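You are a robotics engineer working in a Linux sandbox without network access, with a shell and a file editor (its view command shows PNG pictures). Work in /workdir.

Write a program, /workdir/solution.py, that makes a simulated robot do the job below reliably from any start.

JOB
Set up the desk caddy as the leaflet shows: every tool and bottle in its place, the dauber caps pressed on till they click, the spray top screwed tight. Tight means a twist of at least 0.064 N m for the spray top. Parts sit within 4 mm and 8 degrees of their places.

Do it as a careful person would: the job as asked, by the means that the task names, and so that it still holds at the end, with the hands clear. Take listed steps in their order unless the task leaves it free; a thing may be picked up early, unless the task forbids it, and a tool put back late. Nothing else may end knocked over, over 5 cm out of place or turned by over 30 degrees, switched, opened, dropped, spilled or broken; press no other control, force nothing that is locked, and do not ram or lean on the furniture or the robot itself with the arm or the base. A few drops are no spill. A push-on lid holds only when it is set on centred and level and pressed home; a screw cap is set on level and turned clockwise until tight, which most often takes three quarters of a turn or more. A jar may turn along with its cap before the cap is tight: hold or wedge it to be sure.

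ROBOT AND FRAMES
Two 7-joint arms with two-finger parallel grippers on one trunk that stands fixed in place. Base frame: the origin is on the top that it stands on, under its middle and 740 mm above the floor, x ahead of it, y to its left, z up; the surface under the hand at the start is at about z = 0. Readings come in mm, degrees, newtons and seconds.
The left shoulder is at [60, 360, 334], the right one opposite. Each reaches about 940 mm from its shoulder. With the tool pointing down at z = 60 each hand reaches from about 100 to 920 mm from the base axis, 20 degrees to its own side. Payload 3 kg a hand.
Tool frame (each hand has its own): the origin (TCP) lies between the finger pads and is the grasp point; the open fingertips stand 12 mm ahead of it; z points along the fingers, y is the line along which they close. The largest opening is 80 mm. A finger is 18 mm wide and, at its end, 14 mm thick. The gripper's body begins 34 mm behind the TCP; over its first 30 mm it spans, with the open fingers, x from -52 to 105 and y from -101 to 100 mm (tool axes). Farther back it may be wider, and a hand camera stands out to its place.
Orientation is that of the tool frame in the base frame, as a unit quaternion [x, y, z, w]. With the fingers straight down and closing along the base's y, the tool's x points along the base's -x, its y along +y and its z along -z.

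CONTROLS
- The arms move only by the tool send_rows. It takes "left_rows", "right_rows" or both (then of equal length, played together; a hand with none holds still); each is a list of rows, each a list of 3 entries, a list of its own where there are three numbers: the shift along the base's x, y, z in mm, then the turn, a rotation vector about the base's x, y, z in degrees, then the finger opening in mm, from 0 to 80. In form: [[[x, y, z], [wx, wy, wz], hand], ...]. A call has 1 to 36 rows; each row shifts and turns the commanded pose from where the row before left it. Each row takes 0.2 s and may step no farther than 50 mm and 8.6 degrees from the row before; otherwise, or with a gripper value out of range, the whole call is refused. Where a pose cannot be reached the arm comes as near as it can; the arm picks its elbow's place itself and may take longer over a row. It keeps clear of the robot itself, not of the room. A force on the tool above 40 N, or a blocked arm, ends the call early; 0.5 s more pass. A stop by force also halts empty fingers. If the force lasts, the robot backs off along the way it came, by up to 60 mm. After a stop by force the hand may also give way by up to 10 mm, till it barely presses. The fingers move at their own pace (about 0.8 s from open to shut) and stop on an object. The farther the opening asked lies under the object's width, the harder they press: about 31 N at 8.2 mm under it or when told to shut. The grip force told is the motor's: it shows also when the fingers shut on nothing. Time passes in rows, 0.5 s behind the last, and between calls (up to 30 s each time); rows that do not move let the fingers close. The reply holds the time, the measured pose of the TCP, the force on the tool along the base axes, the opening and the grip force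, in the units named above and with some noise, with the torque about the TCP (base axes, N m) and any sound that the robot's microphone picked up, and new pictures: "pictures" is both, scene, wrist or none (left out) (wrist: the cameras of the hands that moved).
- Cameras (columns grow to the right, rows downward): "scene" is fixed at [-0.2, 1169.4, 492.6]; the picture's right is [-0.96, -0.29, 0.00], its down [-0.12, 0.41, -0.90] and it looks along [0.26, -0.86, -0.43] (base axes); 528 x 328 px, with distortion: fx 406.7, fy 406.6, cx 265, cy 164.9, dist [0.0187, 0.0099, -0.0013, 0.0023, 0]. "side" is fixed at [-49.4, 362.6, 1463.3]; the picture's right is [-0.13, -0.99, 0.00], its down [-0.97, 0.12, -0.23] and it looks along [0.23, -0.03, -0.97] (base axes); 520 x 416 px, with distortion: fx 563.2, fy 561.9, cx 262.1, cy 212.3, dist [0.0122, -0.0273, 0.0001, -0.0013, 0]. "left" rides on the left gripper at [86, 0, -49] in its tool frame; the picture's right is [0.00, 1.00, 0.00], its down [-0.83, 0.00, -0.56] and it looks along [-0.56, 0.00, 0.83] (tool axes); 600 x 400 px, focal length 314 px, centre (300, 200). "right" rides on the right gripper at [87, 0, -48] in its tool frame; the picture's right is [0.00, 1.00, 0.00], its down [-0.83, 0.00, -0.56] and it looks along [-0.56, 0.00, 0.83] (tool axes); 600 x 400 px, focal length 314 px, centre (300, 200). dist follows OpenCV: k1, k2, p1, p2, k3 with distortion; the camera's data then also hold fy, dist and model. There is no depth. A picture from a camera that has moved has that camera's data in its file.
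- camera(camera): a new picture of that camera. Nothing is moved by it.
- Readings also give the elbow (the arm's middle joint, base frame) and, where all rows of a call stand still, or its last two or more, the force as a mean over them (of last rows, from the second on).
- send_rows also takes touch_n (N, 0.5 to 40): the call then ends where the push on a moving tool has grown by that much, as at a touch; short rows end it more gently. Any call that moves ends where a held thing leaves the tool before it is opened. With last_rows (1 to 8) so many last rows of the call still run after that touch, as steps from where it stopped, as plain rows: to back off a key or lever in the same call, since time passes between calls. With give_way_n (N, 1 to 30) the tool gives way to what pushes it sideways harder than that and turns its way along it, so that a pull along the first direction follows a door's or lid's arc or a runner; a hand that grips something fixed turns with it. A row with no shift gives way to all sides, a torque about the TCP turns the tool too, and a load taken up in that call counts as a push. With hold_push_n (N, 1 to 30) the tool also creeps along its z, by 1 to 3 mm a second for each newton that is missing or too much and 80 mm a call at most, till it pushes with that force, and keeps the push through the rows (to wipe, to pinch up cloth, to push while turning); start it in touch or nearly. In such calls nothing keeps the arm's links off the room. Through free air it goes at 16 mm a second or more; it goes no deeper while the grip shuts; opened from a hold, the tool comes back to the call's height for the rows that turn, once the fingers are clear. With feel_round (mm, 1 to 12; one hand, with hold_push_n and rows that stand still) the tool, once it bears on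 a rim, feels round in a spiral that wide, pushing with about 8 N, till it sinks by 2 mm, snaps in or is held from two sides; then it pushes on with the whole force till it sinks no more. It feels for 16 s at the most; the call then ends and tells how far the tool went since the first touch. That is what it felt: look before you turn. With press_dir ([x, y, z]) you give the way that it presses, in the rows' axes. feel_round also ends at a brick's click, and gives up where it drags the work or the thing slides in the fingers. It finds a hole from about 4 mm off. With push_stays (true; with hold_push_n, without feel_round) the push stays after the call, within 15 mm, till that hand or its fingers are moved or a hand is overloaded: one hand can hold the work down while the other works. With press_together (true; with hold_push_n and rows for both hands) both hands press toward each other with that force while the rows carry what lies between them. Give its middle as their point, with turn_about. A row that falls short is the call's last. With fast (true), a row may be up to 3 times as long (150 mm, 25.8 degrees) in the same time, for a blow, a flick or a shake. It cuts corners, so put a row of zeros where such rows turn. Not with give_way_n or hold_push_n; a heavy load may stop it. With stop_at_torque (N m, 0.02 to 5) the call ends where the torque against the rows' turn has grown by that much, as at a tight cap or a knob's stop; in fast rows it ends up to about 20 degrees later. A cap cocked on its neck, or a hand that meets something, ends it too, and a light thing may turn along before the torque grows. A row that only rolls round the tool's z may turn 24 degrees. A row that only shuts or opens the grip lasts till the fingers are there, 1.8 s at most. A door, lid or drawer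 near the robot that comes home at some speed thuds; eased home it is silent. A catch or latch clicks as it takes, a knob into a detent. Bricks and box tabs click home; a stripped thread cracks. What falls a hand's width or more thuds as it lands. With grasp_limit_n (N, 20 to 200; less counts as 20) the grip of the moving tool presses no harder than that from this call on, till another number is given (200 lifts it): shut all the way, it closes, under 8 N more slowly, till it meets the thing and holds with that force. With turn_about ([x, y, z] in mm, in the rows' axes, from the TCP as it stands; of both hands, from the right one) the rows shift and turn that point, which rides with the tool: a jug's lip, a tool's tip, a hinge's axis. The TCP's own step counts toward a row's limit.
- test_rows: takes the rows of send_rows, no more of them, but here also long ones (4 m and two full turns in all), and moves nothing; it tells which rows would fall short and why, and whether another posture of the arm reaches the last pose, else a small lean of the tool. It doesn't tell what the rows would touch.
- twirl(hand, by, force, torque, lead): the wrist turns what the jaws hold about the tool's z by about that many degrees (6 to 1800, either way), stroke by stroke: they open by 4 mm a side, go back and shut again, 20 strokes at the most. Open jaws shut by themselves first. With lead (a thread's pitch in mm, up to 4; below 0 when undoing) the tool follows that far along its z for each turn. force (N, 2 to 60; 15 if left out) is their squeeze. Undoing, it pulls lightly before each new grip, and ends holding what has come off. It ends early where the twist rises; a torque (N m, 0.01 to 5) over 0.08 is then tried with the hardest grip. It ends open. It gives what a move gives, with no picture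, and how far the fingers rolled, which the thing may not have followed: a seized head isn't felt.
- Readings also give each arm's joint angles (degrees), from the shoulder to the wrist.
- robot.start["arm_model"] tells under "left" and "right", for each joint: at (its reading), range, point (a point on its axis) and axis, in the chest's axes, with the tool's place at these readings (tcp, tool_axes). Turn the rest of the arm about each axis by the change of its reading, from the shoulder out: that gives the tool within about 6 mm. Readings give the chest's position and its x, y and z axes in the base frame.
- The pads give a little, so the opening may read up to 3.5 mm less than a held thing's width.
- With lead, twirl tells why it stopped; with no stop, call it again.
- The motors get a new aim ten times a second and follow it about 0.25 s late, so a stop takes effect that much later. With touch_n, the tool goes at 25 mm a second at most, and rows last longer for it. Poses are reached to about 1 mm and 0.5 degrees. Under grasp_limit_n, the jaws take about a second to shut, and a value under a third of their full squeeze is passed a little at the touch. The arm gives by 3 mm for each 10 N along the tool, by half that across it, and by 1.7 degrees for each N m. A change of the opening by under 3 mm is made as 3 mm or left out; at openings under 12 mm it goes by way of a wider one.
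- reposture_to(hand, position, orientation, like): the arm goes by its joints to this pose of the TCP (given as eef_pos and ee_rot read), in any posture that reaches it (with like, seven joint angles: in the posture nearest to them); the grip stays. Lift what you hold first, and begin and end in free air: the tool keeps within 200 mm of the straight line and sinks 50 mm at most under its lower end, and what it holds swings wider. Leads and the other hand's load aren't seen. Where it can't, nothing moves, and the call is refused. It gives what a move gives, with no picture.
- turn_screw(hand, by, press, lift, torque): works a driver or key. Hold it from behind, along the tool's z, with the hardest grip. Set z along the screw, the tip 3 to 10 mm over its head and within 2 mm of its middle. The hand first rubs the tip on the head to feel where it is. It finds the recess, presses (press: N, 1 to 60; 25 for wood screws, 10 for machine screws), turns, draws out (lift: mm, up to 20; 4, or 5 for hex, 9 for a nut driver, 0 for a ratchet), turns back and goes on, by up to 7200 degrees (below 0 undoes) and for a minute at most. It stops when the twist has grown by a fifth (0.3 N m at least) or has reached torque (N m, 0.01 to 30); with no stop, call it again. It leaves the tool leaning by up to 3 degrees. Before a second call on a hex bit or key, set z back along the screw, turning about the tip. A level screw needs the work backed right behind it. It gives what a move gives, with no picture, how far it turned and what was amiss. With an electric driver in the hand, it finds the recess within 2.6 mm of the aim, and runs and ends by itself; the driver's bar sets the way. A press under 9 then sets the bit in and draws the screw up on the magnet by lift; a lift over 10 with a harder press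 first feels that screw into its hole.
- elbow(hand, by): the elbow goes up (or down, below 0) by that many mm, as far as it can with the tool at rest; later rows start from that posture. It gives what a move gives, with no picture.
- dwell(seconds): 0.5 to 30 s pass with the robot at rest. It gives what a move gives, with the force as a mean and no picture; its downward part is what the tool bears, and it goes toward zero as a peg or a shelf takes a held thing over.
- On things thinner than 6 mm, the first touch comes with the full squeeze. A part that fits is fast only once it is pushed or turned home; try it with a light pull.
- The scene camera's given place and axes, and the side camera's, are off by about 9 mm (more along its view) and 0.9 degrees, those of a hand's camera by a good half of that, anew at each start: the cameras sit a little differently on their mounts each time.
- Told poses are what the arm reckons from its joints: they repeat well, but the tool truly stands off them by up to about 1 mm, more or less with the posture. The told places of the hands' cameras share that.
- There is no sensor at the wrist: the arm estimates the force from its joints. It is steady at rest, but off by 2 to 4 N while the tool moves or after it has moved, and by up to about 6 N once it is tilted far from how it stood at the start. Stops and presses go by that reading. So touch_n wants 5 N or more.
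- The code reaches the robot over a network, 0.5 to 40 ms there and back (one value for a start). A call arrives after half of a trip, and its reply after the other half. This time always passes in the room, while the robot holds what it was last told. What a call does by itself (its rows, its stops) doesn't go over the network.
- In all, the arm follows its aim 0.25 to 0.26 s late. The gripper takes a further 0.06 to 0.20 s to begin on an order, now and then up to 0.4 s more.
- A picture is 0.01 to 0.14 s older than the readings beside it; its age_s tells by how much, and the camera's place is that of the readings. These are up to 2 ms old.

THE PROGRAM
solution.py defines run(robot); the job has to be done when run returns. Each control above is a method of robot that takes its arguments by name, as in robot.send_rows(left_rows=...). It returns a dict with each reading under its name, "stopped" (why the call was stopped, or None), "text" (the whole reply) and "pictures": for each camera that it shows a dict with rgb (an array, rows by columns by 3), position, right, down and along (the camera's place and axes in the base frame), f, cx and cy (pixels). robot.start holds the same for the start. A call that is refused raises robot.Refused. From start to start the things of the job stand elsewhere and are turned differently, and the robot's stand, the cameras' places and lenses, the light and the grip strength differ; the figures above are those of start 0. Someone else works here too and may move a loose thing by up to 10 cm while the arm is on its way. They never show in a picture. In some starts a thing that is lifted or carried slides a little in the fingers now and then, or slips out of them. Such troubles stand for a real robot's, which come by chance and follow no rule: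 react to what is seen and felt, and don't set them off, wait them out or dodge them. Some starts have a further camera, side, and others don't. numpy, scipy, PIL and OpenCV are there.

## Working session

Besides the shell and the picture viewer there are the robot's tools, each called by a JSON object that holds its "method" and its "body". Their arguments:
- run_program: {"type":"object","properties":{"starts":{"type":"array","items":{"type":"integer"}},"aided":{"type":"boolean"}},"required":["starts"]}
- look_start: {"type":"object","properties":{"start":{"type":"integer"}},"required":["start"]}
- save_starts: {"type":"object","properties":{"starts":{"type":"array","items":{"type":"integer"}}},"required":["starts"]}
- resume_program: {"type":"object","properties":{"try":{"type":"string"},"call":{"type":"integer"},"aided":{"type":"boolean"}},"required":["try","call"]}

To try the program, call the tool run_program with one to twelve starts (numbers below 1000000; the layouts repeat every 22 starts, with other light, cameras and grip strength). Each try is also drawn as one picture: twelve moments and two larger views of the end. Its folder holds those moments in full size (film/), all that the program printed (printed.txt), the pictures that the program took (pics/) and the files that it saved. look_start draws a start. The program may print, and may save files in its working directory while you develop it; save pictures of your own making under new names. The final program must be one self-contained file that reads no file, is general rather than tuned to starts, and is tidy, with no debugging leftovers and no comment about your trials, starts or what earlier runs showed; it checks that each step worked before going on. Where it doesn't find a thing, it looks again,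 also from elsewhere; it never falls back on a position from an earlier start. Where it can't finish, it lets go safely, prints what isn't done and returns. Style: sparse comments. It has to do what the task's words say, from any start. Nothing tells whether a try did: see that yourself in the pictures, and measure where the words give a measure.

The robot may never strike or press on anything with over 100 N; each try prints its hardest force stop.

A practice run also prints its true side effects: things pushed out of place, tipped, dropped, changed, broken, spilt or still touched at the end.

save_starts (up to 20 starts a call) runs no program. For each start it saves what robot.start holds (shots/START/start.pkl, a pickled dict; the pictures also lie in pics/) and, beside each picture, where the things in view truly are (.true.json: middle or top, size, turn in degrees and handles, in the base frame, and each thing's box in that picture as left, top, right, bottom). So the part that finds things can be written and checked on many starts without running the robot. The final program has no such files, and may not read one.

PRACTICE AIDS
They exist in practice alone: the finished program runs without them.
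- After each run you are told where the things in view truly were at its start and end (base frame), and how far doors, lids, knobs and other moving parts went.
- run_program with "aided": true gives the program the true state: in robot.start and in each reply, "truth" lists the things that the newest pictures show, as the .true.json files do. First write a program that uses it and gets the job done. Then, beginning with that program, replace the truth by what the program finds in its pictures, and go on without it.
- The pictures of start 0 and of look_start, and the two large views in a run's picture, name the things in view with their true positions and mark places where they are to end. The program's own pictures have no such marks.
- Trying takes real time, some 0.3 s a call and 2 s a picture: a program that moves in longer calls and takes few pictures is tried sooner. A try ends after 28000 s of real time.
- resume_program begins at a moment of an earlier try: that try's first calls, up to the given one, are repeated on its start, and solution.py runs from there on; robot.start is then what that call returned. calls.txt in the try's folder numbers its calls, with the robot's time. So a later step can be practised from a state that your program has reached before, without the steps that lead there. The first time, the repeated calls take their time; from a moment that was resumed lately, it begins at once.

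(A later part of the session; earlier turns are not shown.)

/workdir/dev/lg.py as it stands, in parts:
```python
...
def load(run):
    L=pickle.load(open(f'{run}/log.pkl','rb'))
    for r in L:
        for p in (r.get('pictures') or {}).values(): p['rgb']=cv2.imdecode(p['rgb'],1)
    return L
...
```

View /workdir/view/l1.png

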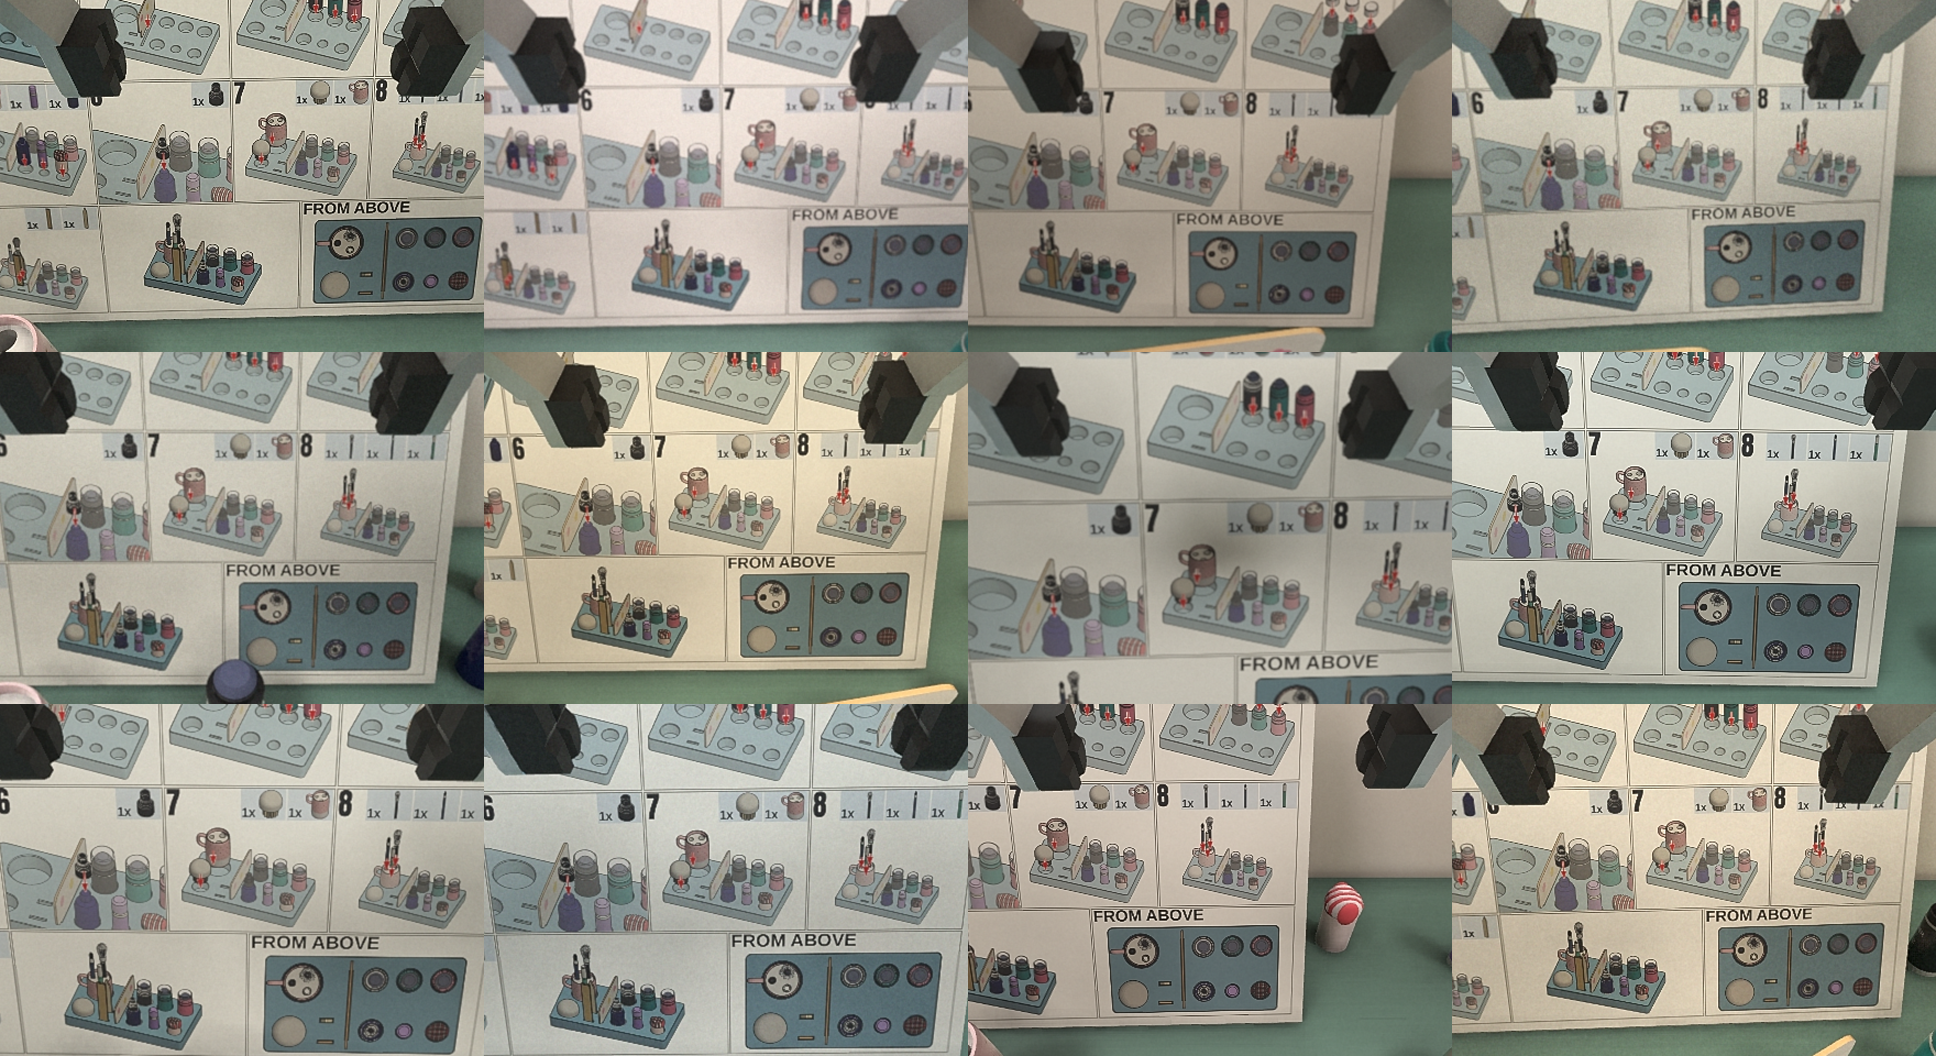

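View /workdir/view/l2.png

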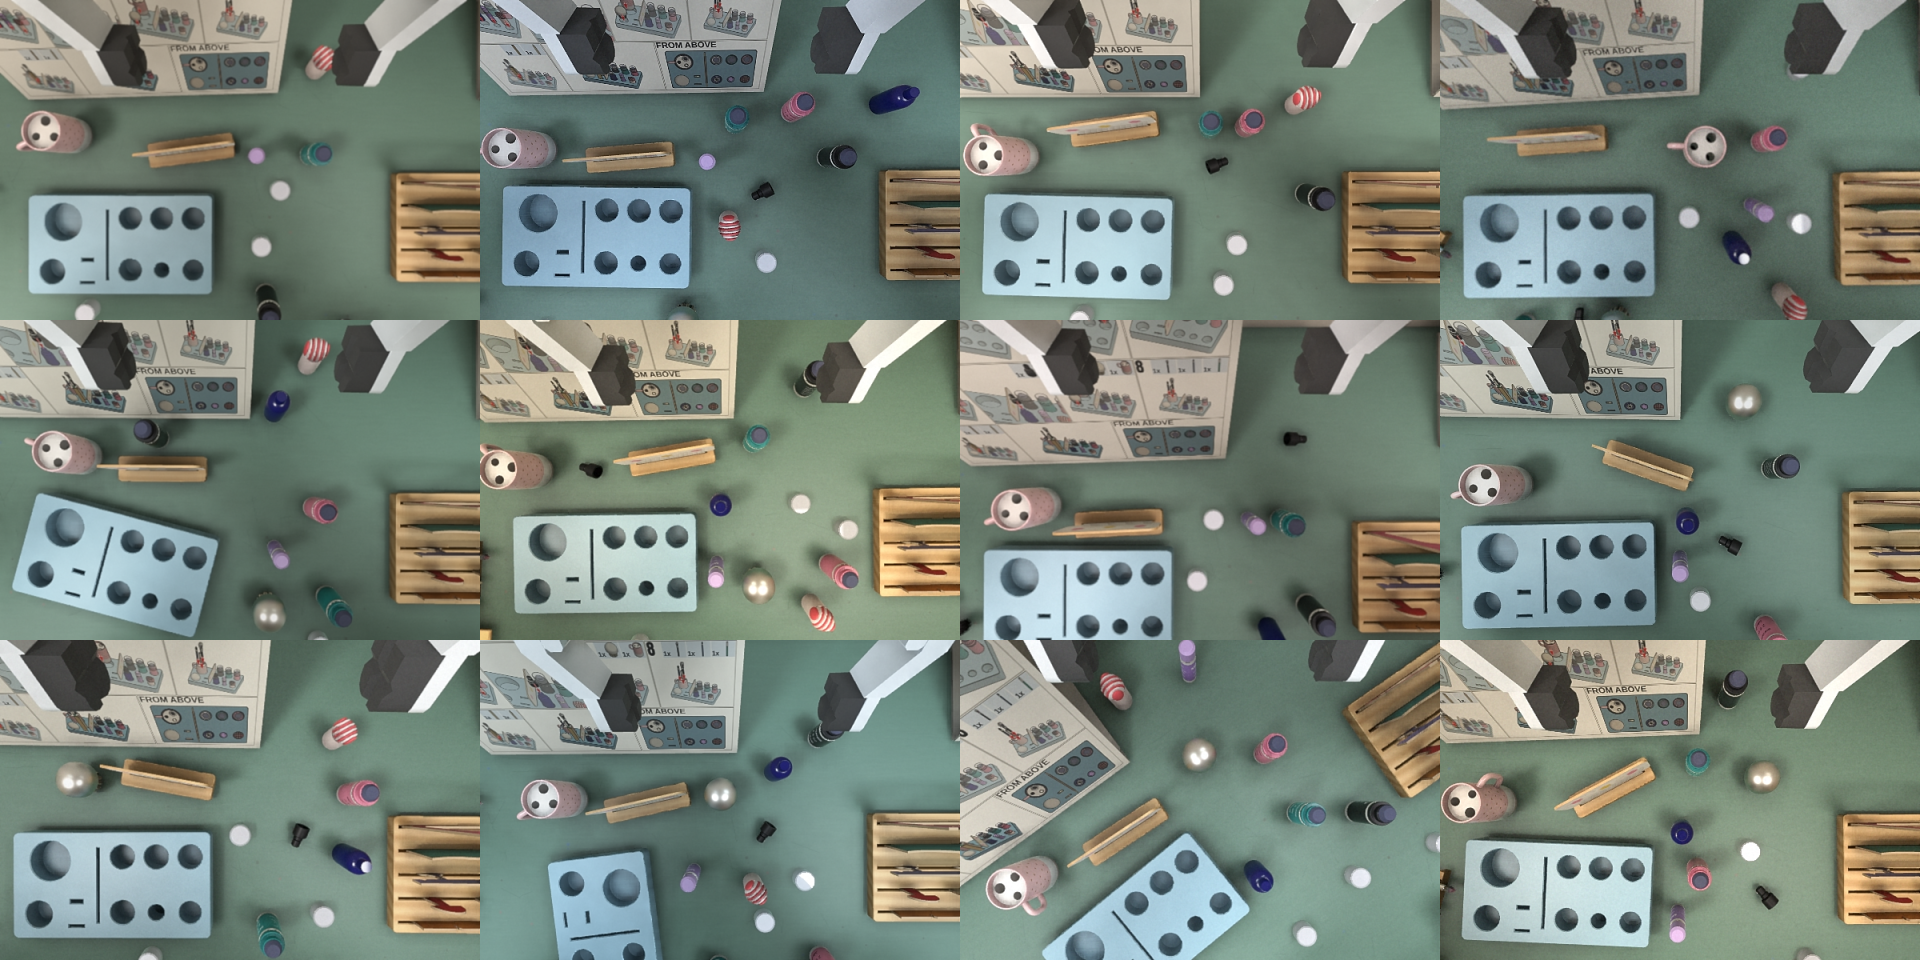

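```bash
cd /workdir && ls -la . src dev runs | head -100 && cat src/10_kin.py
```

```text
.:
total 52
drwxr-xr-x  9 agent agent 4096 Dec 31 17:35 .
drwxr-xr-x 22 root  root  4096 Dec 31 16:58 ..
drwxr-xr-x  2 agent agent 4096 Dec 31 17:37 dev
drwxr-xr-x  2 agent agent 4096 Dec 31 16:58 pics
drwxr-xr-x 19 agent agent 4096 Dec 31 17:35 runs
drwxr-xr-x 42 agent agent 4096 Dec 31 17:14 shots
-rw-r--r--  1 agent agent 9679 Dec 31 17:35 solution.py
drwxr-xr-x  2 agent agent 4096 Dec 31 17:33 src
drwxr-xr-x  3 agent agent 4096 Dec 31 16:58 start0
drwxr-xr-x  2 agent agent 4096 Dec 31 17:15 view

dev:
total 48
drwxr-xr-x 2 agent agent 4096 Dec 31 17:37 .
drwxr-xr-x 9 agent agent 4096 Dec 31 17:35 ..
-rw-r--r-- 1 agent agent 2159 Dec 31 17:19 base0.py
-rw-r--r-- 1 agent agent 3667 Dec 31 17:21 cal0.py
-rw-r--r-- 1 agent agent  615 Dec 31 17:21 cal2.pkl
-rw-r--r-- 1 agent agent 2249 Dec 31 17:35 exp_survey.py
-rw-r--r-- 1 agent agent 1964 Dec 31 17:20 geo.py
-rw-r--r-- 1 agent agent 1473 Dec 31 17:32 kin0.py
-rw-r--r-- 1 agent agent  516 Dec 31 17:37 lg.py
-rw-r--r-- 1 agent agent  845 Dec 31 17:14 mosaic.py
-rw-r--r-- 1 agent agent  879 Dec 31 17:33 rec.py
-rw-r--r-- 1 agent agent 1035 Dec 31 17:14 tab.py

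runs:
total 76
drwxr-xr-x 19 agent agent 4096 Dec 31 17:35 .
drwxr-xr-x  9 agent agent 4096 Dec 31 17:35 ..
drwxr-xr-x  3 agent agent 4096 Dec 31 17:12 002_start1
drwxr-xr-x  4 agent agent 4096 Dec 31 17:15 004_start0
drwxr-xr-x  4 agent agent 4096 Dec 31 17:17 005_start0
drwxr-xr-x  4 agent agent 4096 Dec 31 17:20 006_start2
drwxr-xr-x  4 agent agent 4096 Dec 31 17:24 007_start2
drwxr-xr-x  4 agent agent 4096 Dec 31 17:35 008_start46
drwxr-xr-x  4 agent agent 4096 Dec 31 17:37 009_start44
drwxr-xr-x  4 agent agent 4096 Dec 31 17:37 009_start45
drwxr-xr-x  4 agent agent 4096 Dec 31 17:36 009_start48
drwxr-xr-x  4 agent agent 4096 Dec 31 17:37 009_start50
drwxr-xr-x  4 agent agent 4096 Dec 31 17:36 009_start52
drwxr-xr-x  4 agent agent 4096 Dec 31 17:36 009_start54
drwxr-xr-x  4 agent agent 4096 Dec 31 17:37 009_start56
drwxr-xr-x  4 agent agent 4096 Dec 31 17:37 009_start57
drwxr-xr-x  4 agent agent 4096 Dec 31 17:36 009_start60
drwxr-xr-x  4 agent agent 4096 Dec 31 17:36 009_start63
drwxr-xr-x  4 agent agent 4096 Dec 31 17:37 009_start65

src:
total 16
drwxr-xr-x 2 agent agent 4096 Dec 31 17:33 .
drwxr-xr-x 9 agent agent 4096 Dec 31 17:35 ..
-rw-r--r-- 1 agent agent 6551 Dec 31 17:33 10_kin.py
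import cv2
import numpy as np
from scipy import ndimage
from scipy.spatial.transform import Rotation

HANDS = ("left", "right")
UP = np.array([0.0, 0.0, 1.0])
DOWN = np.diag([-1.0, 1.0, -1.0])


# ---------------------------------------------------------------- geometry

def turn(axis, degrees):
    """Rotation about a unit axis; degrees may be an array."""
    k = np.cross(np.eye(3), np.asarray(axis, float))
    a = np.radians(degrees)[..., None, None]
    return np.eye(3) + np.sin(a) * k + (1 - np.cos(a)) * (k @ k)


def rx(degrees):
    return turn((1, 0, 0), degrees)


def ry(degrees):
    return turn((0, 1, 0), degrees)


def rz(degrees):
    return turn((0, 0, 1), degrees)


def rotvec(R):
    return Rotation.from_matrix(R).as_rotvec(degrees=True)


def rotmat(v):
    return Rotation.from_rotvec(v, degrees=True).as_matrix()


def norm(v):
    return np.linalg.norm(v, axis=-1)


def unit(v):
    return v / np.maximum(norm(v), 1e-9)[..., None]


def wrap(degrees):
    return (degrees + 180) % 360 - 180


def heading(v):
    return np.degrees(np.arctan2(v[1], v[0]))


class Pose:
    def __init__(self, p=(0, 0, 0), R=np.eye(3)):
        self.p, self.R = np.array(p, float), np.array(R, float)

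    def __matmul__(self, other):
        return Pose(self.p + self.R @ other.p, self.R @ other.R)

    def __call__(self, points):
        return np.asarray(points, float) @ self.R.T + self.p

    def inv(self):
        return Pose(-self.p @ self.R, self.R.T)

    def shifted(self, by):
        return Pose(self.p + by, self.R)

    def raised(self, by):
        return self.shifted(UP * by)

    def at_height(self, z):
        return self.raised(z - self.p[2])

    def nudged(self, x):
        """Shifted by x[:3] and turned by x[3:], both in its own axes."""
        return self @ Pose(x[:3], rotmat(x[3:6]))

    def towards(self, other, share):
        return Pose(self.p + share * (other.p - self.p), rotmat(share * rotvec(other.R @ self.R.T)) @ self.R)

    def tilt(self):
        return np.degrees(np.arccos(np.clip(self.R[2, 2], -1, 1)))


def flat_pose(x, y, z=0.0, yaw=0.0):
    return Pose((x, y, z), rz(yaw))


def tool_axes(yaw, lean=0.0):
    """Fingers down, camera looking towards yaw; a positive lean moves the wrist that way."""
    return rz(yaw) @ ry(lean) @ DOWN


def steps_between(a, b, mm=45.0, degrees=8.0):
    return max(1, int(np.ceil(max(norm(b.p - a.p) / mm, norm(rotvec(b.R @ a.R.T)) / degrees))))


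# ---------------------------------------------------------------- arm model

# link, centre with all joints at zero (from the shoulder), radius
LINK_BALLS = np.array([
    (0, 0, 0, -290, 85), (0, -85, 0, -290, 85), (0, 0, 0, -210, 65), (1, 0, 0, -140, 62),
    (1, 0, -35, -70, 62), (1, 0, -68, 0, 65), (2, 0, 68, 0, 65), (2, 0, 35, 70, 62), (2, 0, 0, 140, 60),
    (3, 0, 0, 215, 58), (3, 40, 30, 275, 56), (3, 82, 55, 316, 58), (4, 82, -55, 316, 58),
    (4, 35, -30, 365, 56), (4, 0, 0, 420, 58), (5, 0, 0, 475, 56), (5, 0, 50, 535, 42), (5, 0, 80, 590, 34),
    (5, 0, 85, 645, 36), (5, 0, 78, 700, 52), (6, 0, 0, 700, 54), (6, -50, 0, 690, 48), (6, -88, 0, 680, 48),
    (7, -88, 0, 745, 46), (7, -88, 0, 780, 46)], float)


class Chain:
    """Kinematics of one arm; every method takes a batch of postures."""

    def __init__(self, model, chest):
        point, axis = np.array(model["point"], float), unit(np.array(model["axis"], float))
        tcp = np.array(model["tcp"], float)
        for j, angle in enumerate(model["at"]):
            R, c = turn(axis[j], -angle), point[j].copy()
            point[j:], axis[j:], tcp = (point[j:] - c) @ R.T + c, axis[j:] @ R.T, R @ (tcp - c) + c
        self.point, self.axis, self.tcp = point + chest, np.round(axis), tcp + chest
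        self.low, self.high = np.array(model["range"], float).T
        self.shoulder = self.point[0]

    def links(self, q):
        R, t = [np.tile(np.eye(3), (len(q), 1, 1))], [np.zeros((len(q), 3))]
        for j in range(7):
            pivot = R[-1] @ self.point[j] + t[-1]
            R.append(R[-1] @ turn(self.axis[j], q[:, j]))
            t.append(pivot - R[-1] @ self.point[j])
        return np.stack(R, 1), np.stack(t, 1)

    def tool(self, q):
        R, t = self.links(q)
        return R[:, 7] @ self.tcp + t[:, 7], R[:, 7]

    def balls(self, q):
        R, t = self.links(q)
        link = LINK_BALLS[:, 0].astype(int)
        return np.einsum("nkij,kj->nki", R[:, link], LINK_BALLS[:, 1:4] + self.shoulder) + t[:, link]

    def solve(self, q, p, R, rounds):
        """Least-motion steps to the poses, as the robot's own controller makes them."""
        for _ in range(rounds):
            Rs, ts = self.links(q)
            tcp = Rs[:, 7] @ self.tcp + ts[:, 7]
            axes = np.einsum("nkij,kj->nki", Rs[:, :7], self.axis)
            pivots = np.einsum("nkij,kj->nki", Rs[:, :7], self.point) + ts[:, :7]
            J = np.concatenate([np.cross(axes, tcp[:, None] - pivots) / 1000, axes], 2)
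            miss = np.c_[(p - tcp) / 1000, np.radians(rotvec(R @ Rs[:, 7].transpose(0, 2, 1)))]
            gain = np.linalg.solve(J.transpose(0, 2, 1) @ J + 2e-4 * np.eye(6), miss[..., None])
            step = np.degrees(J @ gain)[..., 0]
            q = np.clip(q + step / np.maximum(1, abs(step).max(1) / 20)[:, None], self.low, self.high)
        tcp, axes = self.tool(q)
        return q, (norm(p - tcp) < 1.5) & (norm(rotvec(R @ axes.transpose(0, 2, 1))) < 0.7)

    def postures(self, p, R, swivels=(0, -25, 25, -55, 55, -90, 90)):
        """Several postures for each pose, shaped (poses, swivels, 7), and which of them reach it."""
        p, R = np.repeat(p, len(swivels), 0), np.repeat(R, len(swivels), 0)
        swivel = np.tile(swivels, len(p) // len(swivels))
        sense = self.axis[0, 2]
        wrist = p - 150 * R[:, :, 2] - self.shoulder
        bearing = np.degrees(np.arctan2(wrist[:, 1], wrist[:, 0]))
        far = np.clip((norm(wrist) - 300) / 500, 0, 1)
        q = np.c_[sense * bearing - 0.8 * swivel, -15 + 70 * far, swivel, 160 - 100 * far,
                  0 * far, 35 + 35 * far, 0 * far]
        local = self.tool(q)[1].transpose(0, 2, 1) @ R
        roll = sense * np.degrees(np.arctan2(local[:, 1, 0] - local[:, 0, 1], local[:, 0, 0] + local[:, 1, 1]))
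        middle = (self.low[6] + self.high[6]) / 2
        q[:, 6] = middle + wrap(roll - middle)
        q, ok = self.solve(q, p, R, 16)
        return q.reshape(-1, len(swivels), 7), ok.reshape(-1, len(swivels))

    def slack(self, q):
        return np.minimum(q - self.low, self.high - q).min(-1)
```

```bash
cd /workdir && cat dev/rec.py dev/lg.py dev/exp_survey.py dev/geo.py dev/mosaic.py dev/cal0.py
```

```text
import pickle as _pickle, traceback as _tb
class _Rec:
    def __init__(s,robot):
        s.r=robot; s.start=robot.start; s.Refused=robot.Refused; s.log=[s.strip(robot.start)]
    def strip(s,r):
        r=dict(r); r['pictures']={c:{**p,'rgb':cv2.imencode('.png',p['rgb'],[cv2.IMWRITE_PNG_COMPRESSION,1])[1]} for c,p in (r.get('pictures') or {}).items()}; return r
    def __getattr__(s,n):
        f=getattr(s.r,n)
        def g(**k):
            try: r=f(**k)
            except s.Refused as e:
                s.log.append({'call':(n,k),'refused':str(e)}); raise
            s.log.append({**s.strip(r),'call':(n,k)}); return r
        return g
_run=run
LOG=None
def run(robot):
    global LOG
    np.set_printoptions(suppress=True,precision=2,linewidth=170)
    robot=_Rec(robot); LOG=robot.log
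    try: _run(robot)
    finally: _pickle.dump(robot.log,open('log.pkl','wb'))
import pickle,cv2,numpy as np,glob,sys
sys.path.insert(0,'/workdir/dev')
from mosaic import mosaic
np.set_printoptions(suppress=True,precision=2,linewidth=170)
def load(run):
    L=pickle.load(open(f'{run}/log.pkl','rb'))
    for r in L:
        for p in (r.get('pictures') or {}).values(): p['rgb']=cv2.imdecode(p['rgb'],1)
    return L
def shots(L):
    return [(i,h,r) for i,r in enumerate(L) for h in (r.get('pictures') or {}) if i and h in('left','right')]
SURV=sorted(glob.glob('/workdir/runs/00[89]_start*'))
def run(robot):
    S=robot.start
    ch={h:Chain(S['arm_model'][h],np.array([0,0,334.])) for h in HANDS}
    st={'r':S}
    def cur(h): return Pose(st['r'][h+'_eef_pos'],Rotation.from_quat(st['r'][h+'_ee_rot']).as_matrix())
    def rows(h,T,hold=0,**k):
        a=cur(h);n=steps_between(a,T)
        st['r']=robot.send_rows(**{h+'_rows':[[((T.p-a.p)/n).tolist(),(rotvec(T.R@a.R.T)/n).tolist(),80]]*n+[[[0,0,0],[0,0,0],80]]*hold},**k)
    def hop(h,T):
        q,ok=ch[h].postures(T.p[None],T.R[None]);q=q[0];ok=ok[0]&(ch[h].slack(q)>4)
        if not ok.any(): print('no ik',h,T.p);return False
        q=q[ok.argmax()]
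        t0=st['r']['clock'];q0=np.array(st['r'][h+'_joint angles'])
        try: st['r']=robot.reposture_to(hand=h,position=T.p.tolist(),orientation=Rotation.from_matrix(T.R).as_quat().tolist(),like=q.tolist())
        except robot.Refused as e: print('refused',h,T.p,q,e);return False

        return True
    def shot(h): rows(h,cur(h),2,pictures='wrist')
    def view(C,yaw,lean):
        R=tool_axes(yaw,lean);return Pose(np.array(C)-R@[86,0,-49],R)
    cad=[t for t in S['truth'] if t['name']=='desk caddy'][0];cx,cy,_=cad['centre']
    for h in HANDS: rows(h,cur(h).at_height(380))
    park={'left':Pose([200,760,380],tool_axes(70)),'right':Pose([200,-760,380],tool_axes(-70))}
    for h in HANDS: hop(h,park[h])
    ys=cy+np.array([-570,-380,-190,0,190,380,570])
    for h in HANDS:
        sg=1 if h=='left' else -1
        Y=sorted([y for y in ys if (y>cy-10 if h=='left' else y<cy+10)],key=lambda y:-sg*y)
        for x,y in [(440,y) for y in Y]+[(200,y) for y in Y[::-1]]:
            for yaw in (0,-sg*35,sg*35,-sg*70):
                if hop(h,view([x,y,420],yaw,34)): shot(h);break
        b=heading(np.array([cx,cy])-ch[h].shoulder[:2])
        for yaw,lean in ((b-50,34),(b+50,34),(b,5),(b,20)):
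            R=tool_axes(yaw,lean);T=view(np.array([cx,cy,30])-250*R@[-.563,0,.8265],yaw,lean)
            if hop(h,T.at_height(330)): rows(h,T,3,pictures='wrist');rows(h,T.at_height(330))
        if h==('left' if cy>100 else 'right'):
            if hop(h,Pose([500,cy-55,330],tool_axes(0,-15))): rows(h,Pose([500,cy-55,230],tool_axes(0,-15)),2,pictures='wrist');rows(h,cur(h).at_height(330))
        hop(h,park[h])
import json,cv2,numpy as np
class Pic:
        path=path.replace('.png','')
        s.bgr=cv2.imread(path+'.png'); j=json.load(open(path+'.json')); s.j=j
        s.C=np.array(j['position']); s.R=np.array([j['right'],j['down'],j['along']]); s.f=j['f']; s.c=np.array([j['cx'],j['cy']])
    def ray(s,u,v):
        d=s.R.T@np.array([(u-s.c[0])/s.f,(v-s.c[1])/s.f,1]); return d/np.linalg.norm(d)
    def proj(s,P):
        q=(np.asarray(P,float)-s.C)@s.R.T
        return q[...,:2]/q[...,2:]*s.f+s.c
    def onz(s,u,v,z):
        d=s.ray(u,v); return s.C+d*(z-s.C[2])/d[2]
    def rect(s,o,ex,ey,w,h,res):
        X,Y=np.meshgrid((np.arange(int(w*res))+.5)/res-w/2,(np.arange(int(h*res))+.5)/res-h/2)
        P=np.asarray(o)+X[...,None]*np.asarray(ex)+Y[...,None]*np.asarray(ey)
        uv=s.proj(P).astype(np.float32)-0.5
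        return cv2.remap(s.bgr,uv[...,0],uv[...,1],cv2.INTER_CUBIC)
def tri(obs):
    A=np.zeros((3,3));b=np.zeros(3)
    for p,u,v in obs:
        d=p.ray(u,v);M=np.eye(3)-np.outer(d,d);A+=M;b+=M@p.C
    return np.linalg.solve(A,b)
from scipy.spatial.transform import Rotation as Rot
import pickle
class LPic(Pic):
    def __init__(s,p):
        s.bgr=p['rgb'][...,::-1].copy(); s.C=np.array(p['position'],float); s.R=np.array([p['right'],p['down'],p['along']],float); s.f=p['f']; s.c=np.array([p['cx'],p['cy']])
def pose(r,h): return np.array(r[h+'_eef_pos'],float),Rot.from_quat(r[h+'_ee_rot']).as_matrix()
def grid(im,w,h,res,step,x0=0,y0=0,col=(0,255,255),sy=1):
    im=im.copy(); o=im.copy()
    for v in np.arange(np.ceil((x0-w/2)/step)*step,x0+w/2,step):
        x=int((v-x0+w/2)*res); cv2.line(o,(x,0),(x,im.shape[0]),col,1); cv2.putText(im,'%g'%v,(x+2,12),0,.4,(0,0,255),1)
    for v in np.arange(np.ceil((y0-h/2)/step)*step,y0+h/2,step):
        y=int((v-y0+h/2)*res); cv2.line(o,(0,y),(im.shape[1],y),col,1); cv2.putText(im,'%g'%(v*sy+0),(2,y-2),0,.4,(0,0,255),1)
    return cv2.addWeighted(im,.75,o,.25,0)
import sys,cv2,numpy as np
def mosaic(files,out,cols,scale=1,labels=None):
    ims=[cv2.imread(f) if isinstance(f,str) else f for f in files]
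    ims=[i if i is not None else np.zeros((10,10,3),np.uint8) for i in ims]
    if scale!=1: ims=[cv2.resize(i,None,fx=scale,fy=scale,interpolation=cv2.INTER_CUBIC if scale>1 else cv2.INTER_AREA) for i in ims]
    h=max(i.shape[0] for i in ims);w=max(i.shape[1] for i in ims)
    rows=(len(ims)+cols-1)//cols
    M=np.zeros((rows*h,cols*w,3),np.uint8)
    for k,i in enumerate(ims):
        r,c=divmod(k,cols);M[r*h:r*h+i.shape[0],c*w:c*w+i.shape[1]]=i
        if labels: cv2.putText(M,str(labels[k]),(c*w+4,r*h+16),0,0.55,(0,0,255),2)
    cv2.imwrite(out,M)
if __name__=='__main__':
    mosaic(sys.argv[4:],sys.argv[1],int(sys.argv[2]),float(sys.argv[3]),[f.split('/')[-1][:-4] for f in sys.argv[4:]])
import sys; sys.path.insert(0,'dev')
from geo import *
from scipy.optimize import least_squares
import copy
L=pickle.load(open('runs/006_start2/log.pkl','rb'))
views=[(h,LPic(L[i]['pictures'][h])) for h,rg in(('left',range(3,13)),('right',range(23,33))) for i in rg]
for h,i in (('left',3),('right',23),('left',7),('right',27)):
    p,R=pose(L[i],h); v=LPic(L[i]['pictures'][h]); print(h,((v.C-p)@R).round(2),(v.R@R).round(4).tolist())
def corr(v,c):
    w=copy.copy(v); w.C=v.C+v.R.T@c[:3]; w.R=Rot.from_rotvec(c[3:6],degrees=True).as_matrix()@v.R; w.f=v.f*(1+c[6]/100); return w
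wells=np.array([[-92,36,30.5],[-110,-42,21],[15,42,19],[65,42,19],[115,42,19],[15,-40,19],[65,-40,13],[115,-40,17.5]],float)
slots=np.array([[-53,-24,11,4],[-53,-60,13,3],[-21,0,3,57],[0,0,146,78]],float)
def model(g):
    W=g[:24].reshape(8,3);S=g[24:].reshape(4,4);P=[];N=[]
    a=np.arange(32)*np.pi/16;d=np.c_[np.cos(a),np.sin(a)]
    for x,y,r in W: P.append([x,y]+r*d);N.append(-d)
    for k,(x,y,a_,b_) in enumerate(S):
        sg=1 if k==3 else -1
        for s in(-1,1):
            n=max(1,int(slots[k,3]/3));t=np.linspace(-1,1,n+2)[1:-1]*.9;P.append(np.c_[x+s*a_+0*t,y+b_*t]);N.append(np.tile([s*sg,0],(n,1)))
            n=max(1,int(slots[k,2]/3));t=np.linspace(-1,1,n+2)[1:-1]*.9;P.append(np.c_[x+a_*t,y+s*b_+0*t]);N.append(np.tile([0,s*sg],(n,1)))
    return np.vstack(P),np.vstack(N).astype(float)
def world(P,q):
    c,s=np.cos(np.radians(q[2])),np.sin(np.radians(q[2]))
    return np.c_[q[0]+c*P[:,0]-s*P[:,1],q[1]+s*P[:,0]+c*P[:,1],np.full(len(P),30+q[3])]
def measure(v,A,B,Tn,reach):
    a=v.proj(A);t=v.proj(Tn)-a;t/=np.linalg.norm(t,axis=1)[:,None];n=np.c_[-t[:,1],t[:,0]];n*=np.sign(((v.proj(B)-a)*n).sum(1))[:,None]
    s=np.arange(-reach,reach+.01,.25);g=v.bgr[...,0].astype(np.float32)
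    pr=0
    for k in(-1,0,1):
        q=(a[:,None]+s[None,:,None]*n[:,None]+k*t[:,None]-.5).astype(np.float32);pr=pr+cv2.remap(g,q[...,0],q[...,1],cv2.INTER_CUBIC)/3
    d=pr[:,:-4]-pr[:,4:];s=s[2:-2]
    pk=np.zeros_like(d,bool);pk[:,1:-1]=(d[:,1:-1]>=d[:,:-2])&(d[:,1:-1]>d[:,2:])&(d[:,1:-1]>.45*d.max(1,keepdims=True))&(d[:,1:-1]>10)
    k=pk.argmax(1);ok=pk.any(1)&(a[:,0]>8)&(a[:,0]<592)&(a[:,1]>8)&(a[:,1]<392)&((a[:,1]<295)|(abs(a[:,0]-300)<100))
    k=np.clip(k,1,d.shape[1]-2);i=np.arange(len(k));o=s[k]+.25*.5*(d[i,k-1]-d[i,k+1])/np.minimum(d[i,k-1]-2*d[i,k]+d[i,k+1],-1e-6)
    return a+n*o[:,None],n,ok
g0=np.r_[wells.ravel(),slots.ravel()]
x=np.r_[np.zeros(14),308,130,-90,0,g0]
for it,reach in enumerate((12,9,6,4,3,3,3)):
    P,N=model(x[18:]);q=x[14:18];M=[]
    for h,v in views:
        w=corr(v,x[:7] if h=='left' else x[7:14]);M.append(measure(w,world(P,q),world(P+N*.2,q),world(P+N[:,::-1]*[.2,-.2],q),reach))
    def res(x,parts=False):
        P,N=model(x[18:]);A=world(P,x[14:18]);r=[]
        for (h,v),(m,n,ok) in zip(views,M):
            r.append(((corr(v,x[:7] if h=='left' else x[7:14]).proj(A)-m)*n).sum(1)[ok])
        if parts: return r
        return np.r_[np.concatenate(r),(x[18:]-g0)*(30 if it<2 else .05),x[54:56]*30,x[[6,13]]*(30 if it<4 else .1)]
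    x=least_squares(res,x,loss='cauchy',f_scale=reach/6,max_nfev=15).x
    r=res(x,1);print(it,[round(float(np.median(abs(a))),2) for a in r])
np.set_printoptions(suppress=True,precision=2,linewidth=150)
print(x[:7],x[7:14],x[14:18]);print(x[18:42].reshape(8,3));print(x[42:].reshape(4,4))
pickle.dump(x,open('dev/cal2.pkl','wb'))
for (h,v),(m,n,ok) in zip(views,M):
    P,N=model(x[18:]);w=corr(v,x[:7] if h=='left' else x[7:14])
    s=least_squares(lambda q:((w.proj(world(P,q))-m)*n).sum(1)[ok],x[14:18],loss='cauchy',f_scale=.4);print(h,s.x-x[14:18],np.median(abs(s.fun)).round(2))
```

```bash
cd /workdir && ls start0/pics view pics runs/005_start0 runs/005_start0/pics | head -120; python -c "
import pickle
S=pickle.load(open('shots/0/start.pkl','rb'))
print(S.keys())
"; cat shots/0/pics/*scene.true.json | head -c 5000; ls shots/0/pics
```

```text
pics:

runs/005_start0:
calls.txt
film
film.png
pics
printed.txt
solution.py

runs/005_start0/pics:
000_left.json
000_left.png
000_right.json
000_right.png
000_scene.json
000_scene.png
000_side.json
000_side.png
003_left.json
003_left.png
005_left.json
005_left.png
006_left.json
006_left.png
007_left.json
007_left.png
008_left.json
008_left.png
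009_left.json
009_left.png
011_left.json
011_left.png
012_left.json
012_left.png
013_left.json
013_left.png
014_left.json
014_left.png
017_left.json
017_left.png
018_left.json
018_left.png
019_left.json
019_left.png
021_left.json
021_left.png
022_left.json
022_left.png
023_left.json
023_left.png
025_left.json
025_left.png
026_left.json
026_left.png
029_right.json
029_right.png
030_right.json
030_right.png
031_right.json
031_right.png

start0/pics:
000_left.json
000_left.png
000_right.json
000_right.png
000_scene.json
000_scene.png
000_side.json
000_side.png

view:
l0.png
l1.png
l2.png
scene_a.png
side_a.png
dict_keys(['stopped', 'text', 'clock', 'left_eef_pos', 'left_ee_rot', 'left_contact_force', 'left_wrist_torque', 'left_width', 'left_finger_force', 'left_joint angles', 'left_elbow', 'right_eef_pos', 'right_ee_rot', 'right_contact_force', 'right_wrist_torque', 'right_width', 'right_finger_force', 'right_joint angles', 'right_elbow', 'chest position', 'chest axes', 'pictures', 'arm_model'])
{"time_s": 0.0, "things": [{"name": "desk caddy", "centre": [320.0, 344.0, 15.0], "size": [292.0, 156.0, 30.0], "yaw": -91.0, "tilt": 0, "foot_top_z": [0.0, 30.0], "box": [175, 156, 278, 231]}, {"name": "spotted cup", "centre": [456.0, 462.0, 39.0], "size": [83.0, 57.0, 78.0], "yaw": -85.0, "tilt": 0, "foot_top_z": [0.0, 78.0], "box": [145, 170, 173, 212]}, {"name": "dome brush", "centre": [184.0, 210.0, 28.0], "size": [52.0, 52.0, 57.0], "yaw": -17.0, "tilt": 0, "foot_top_z": [0.0, 57.0], "box": [288, 157, 308, 180]}, {"name": "caddy divider", "centre": [444.0, 296.0, 44.0], "size": [144.0, 3.0, 80.0], "yaw": -86.0, "tilt": 0, "foot_top_z": [4.0, 84.0], "box": [181, 140, 204, 183]}, {"name": "pocket ruler", "centre": [256.0, 636.0, 16.0], "size": [22.0, 3.0, 150.0], "yaw": 176.0, "tilt":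 90, "foot_top_z": [14.0, 17.0], "box": [180, 241, 230, 296]}, {"name": "paper creaser", "centre": [345.0, 639.0, 17.0], "size": [18.0, 5.0, 130.0], "yaw": 176.0, "tilt": 90, "foot_top_z": [14.0, 19.0], "box": [138, 238, 181, 283]}, {"name": "black dauber", "centre": [443.0, -27.0, 39.0], "size": [34.0, 34.0, 78.0], "yaw": 28.0, "tilt": 0, "foot_top_z": [0.0, 78.0], "box": [231, 113, 242, 138]}, {"name": "teal dauber", "centre": [500.0, 126.0, 39.0], "size": [34.0, 34.0, 78.0], "yaw": -143.0, "tilt": 0, "foot_top_z": [0.0, 78.0], "box": [196, 126, 208, 153]}, {"name": "pink dauber", "centre": [519.0, 32.0, 39.0], "size": [34.0, 34.0, 78.0], "yaw": -134.0, "tilt": 0, "foot_top_z": [0.0, 78.0], "box": [203, 117, 214, 142]}, {"name": "spritz bottle", "centre": [530.0, -115.0, 40.0], "size": [34.0, 34.0, 79.0], "yaw": -2.0, "tilt": 0, "foot_top_z": [0.0, 79.0], "box": [217, 104, 227, 126]}, {"name": "mini mister", "centre": [437.0, 168.0, 41.0], "size": [22.0, 22.0, 82.0], "yaw": -65.0, "tilt": 0, "foot_top_z": [0.0, 82.0], "box": [211, 133, 220, 161]}, {"name": "stamp scrubber", "centre": [340.0, 137.0, 31.0], "size": [33.0, 33.0, 62.0], "yaw": 5.0, "tilt": 0, "foot_top_z": [0.0, 62.0], "box": [244, 138, 257, 160]}, {"name": "mop brush", "centre": [211.0, 632.0, 20.0], "size": [23.0, 23.0, 164.0], "yaw": 176.0, "tilt": 90, "foot_top_z": [7.0, 34.0], "box": [207, 239, 253, 301]}, {"name": "glue pen", "centre": [302.0, 646.0, 20.0], "size": [11.0, 11.0, 122.0], "yaw": 176.0, "tilt": 90, "foot_top_z": [13.0, 26.0], "box": [160, 242, 200, 287]}, {"name": "detail brush", "centre": [389.0, 629.0, 19.0], "size": [10.0, 10.0, 145.0], "yaw": 176.0, "tilt": 90, "foot_top_z": [13.0, 25.0], "box": [118, 229, 167, 275]}, {"name": "dauber cap", "centre": [159.0, 444.0, 10.0], "size": [32.0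, 32.0, 19.0], "yaw": 11.0, "tilt": 0, "foot_top_z": [0.0, 19.0], "box": [277, 215, 292, 230]}]}000_left.json
000_left.png
000_left.true.json
000_right.json
000_right.png
000_right.true.json
000_scene.json
000_scene.png
000_scene.true.json
000_side.json
000_side.png
000_side.true.json
```

View /workdir/start0/pics/000_side.png

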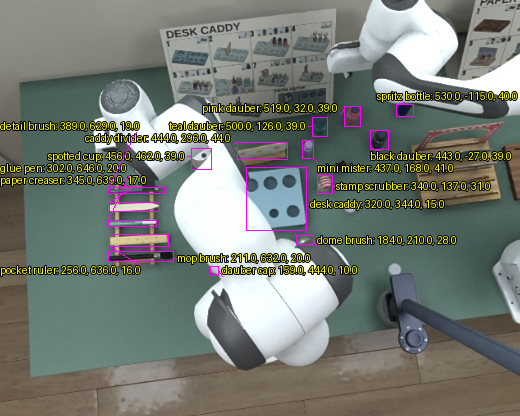

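```bash
cd /workdir && python dev/mosaic.py view/a.png 3 1 runs/005_start0/pics/0{03,05,06,07,08,09,11,12,13}_left.png && python dev/mosaic.py view/b.png 3 1 runs/005_start0/pics/0{14,17,18,19,21,22,23,25,26}_left.png
```

```text
(no output)
```

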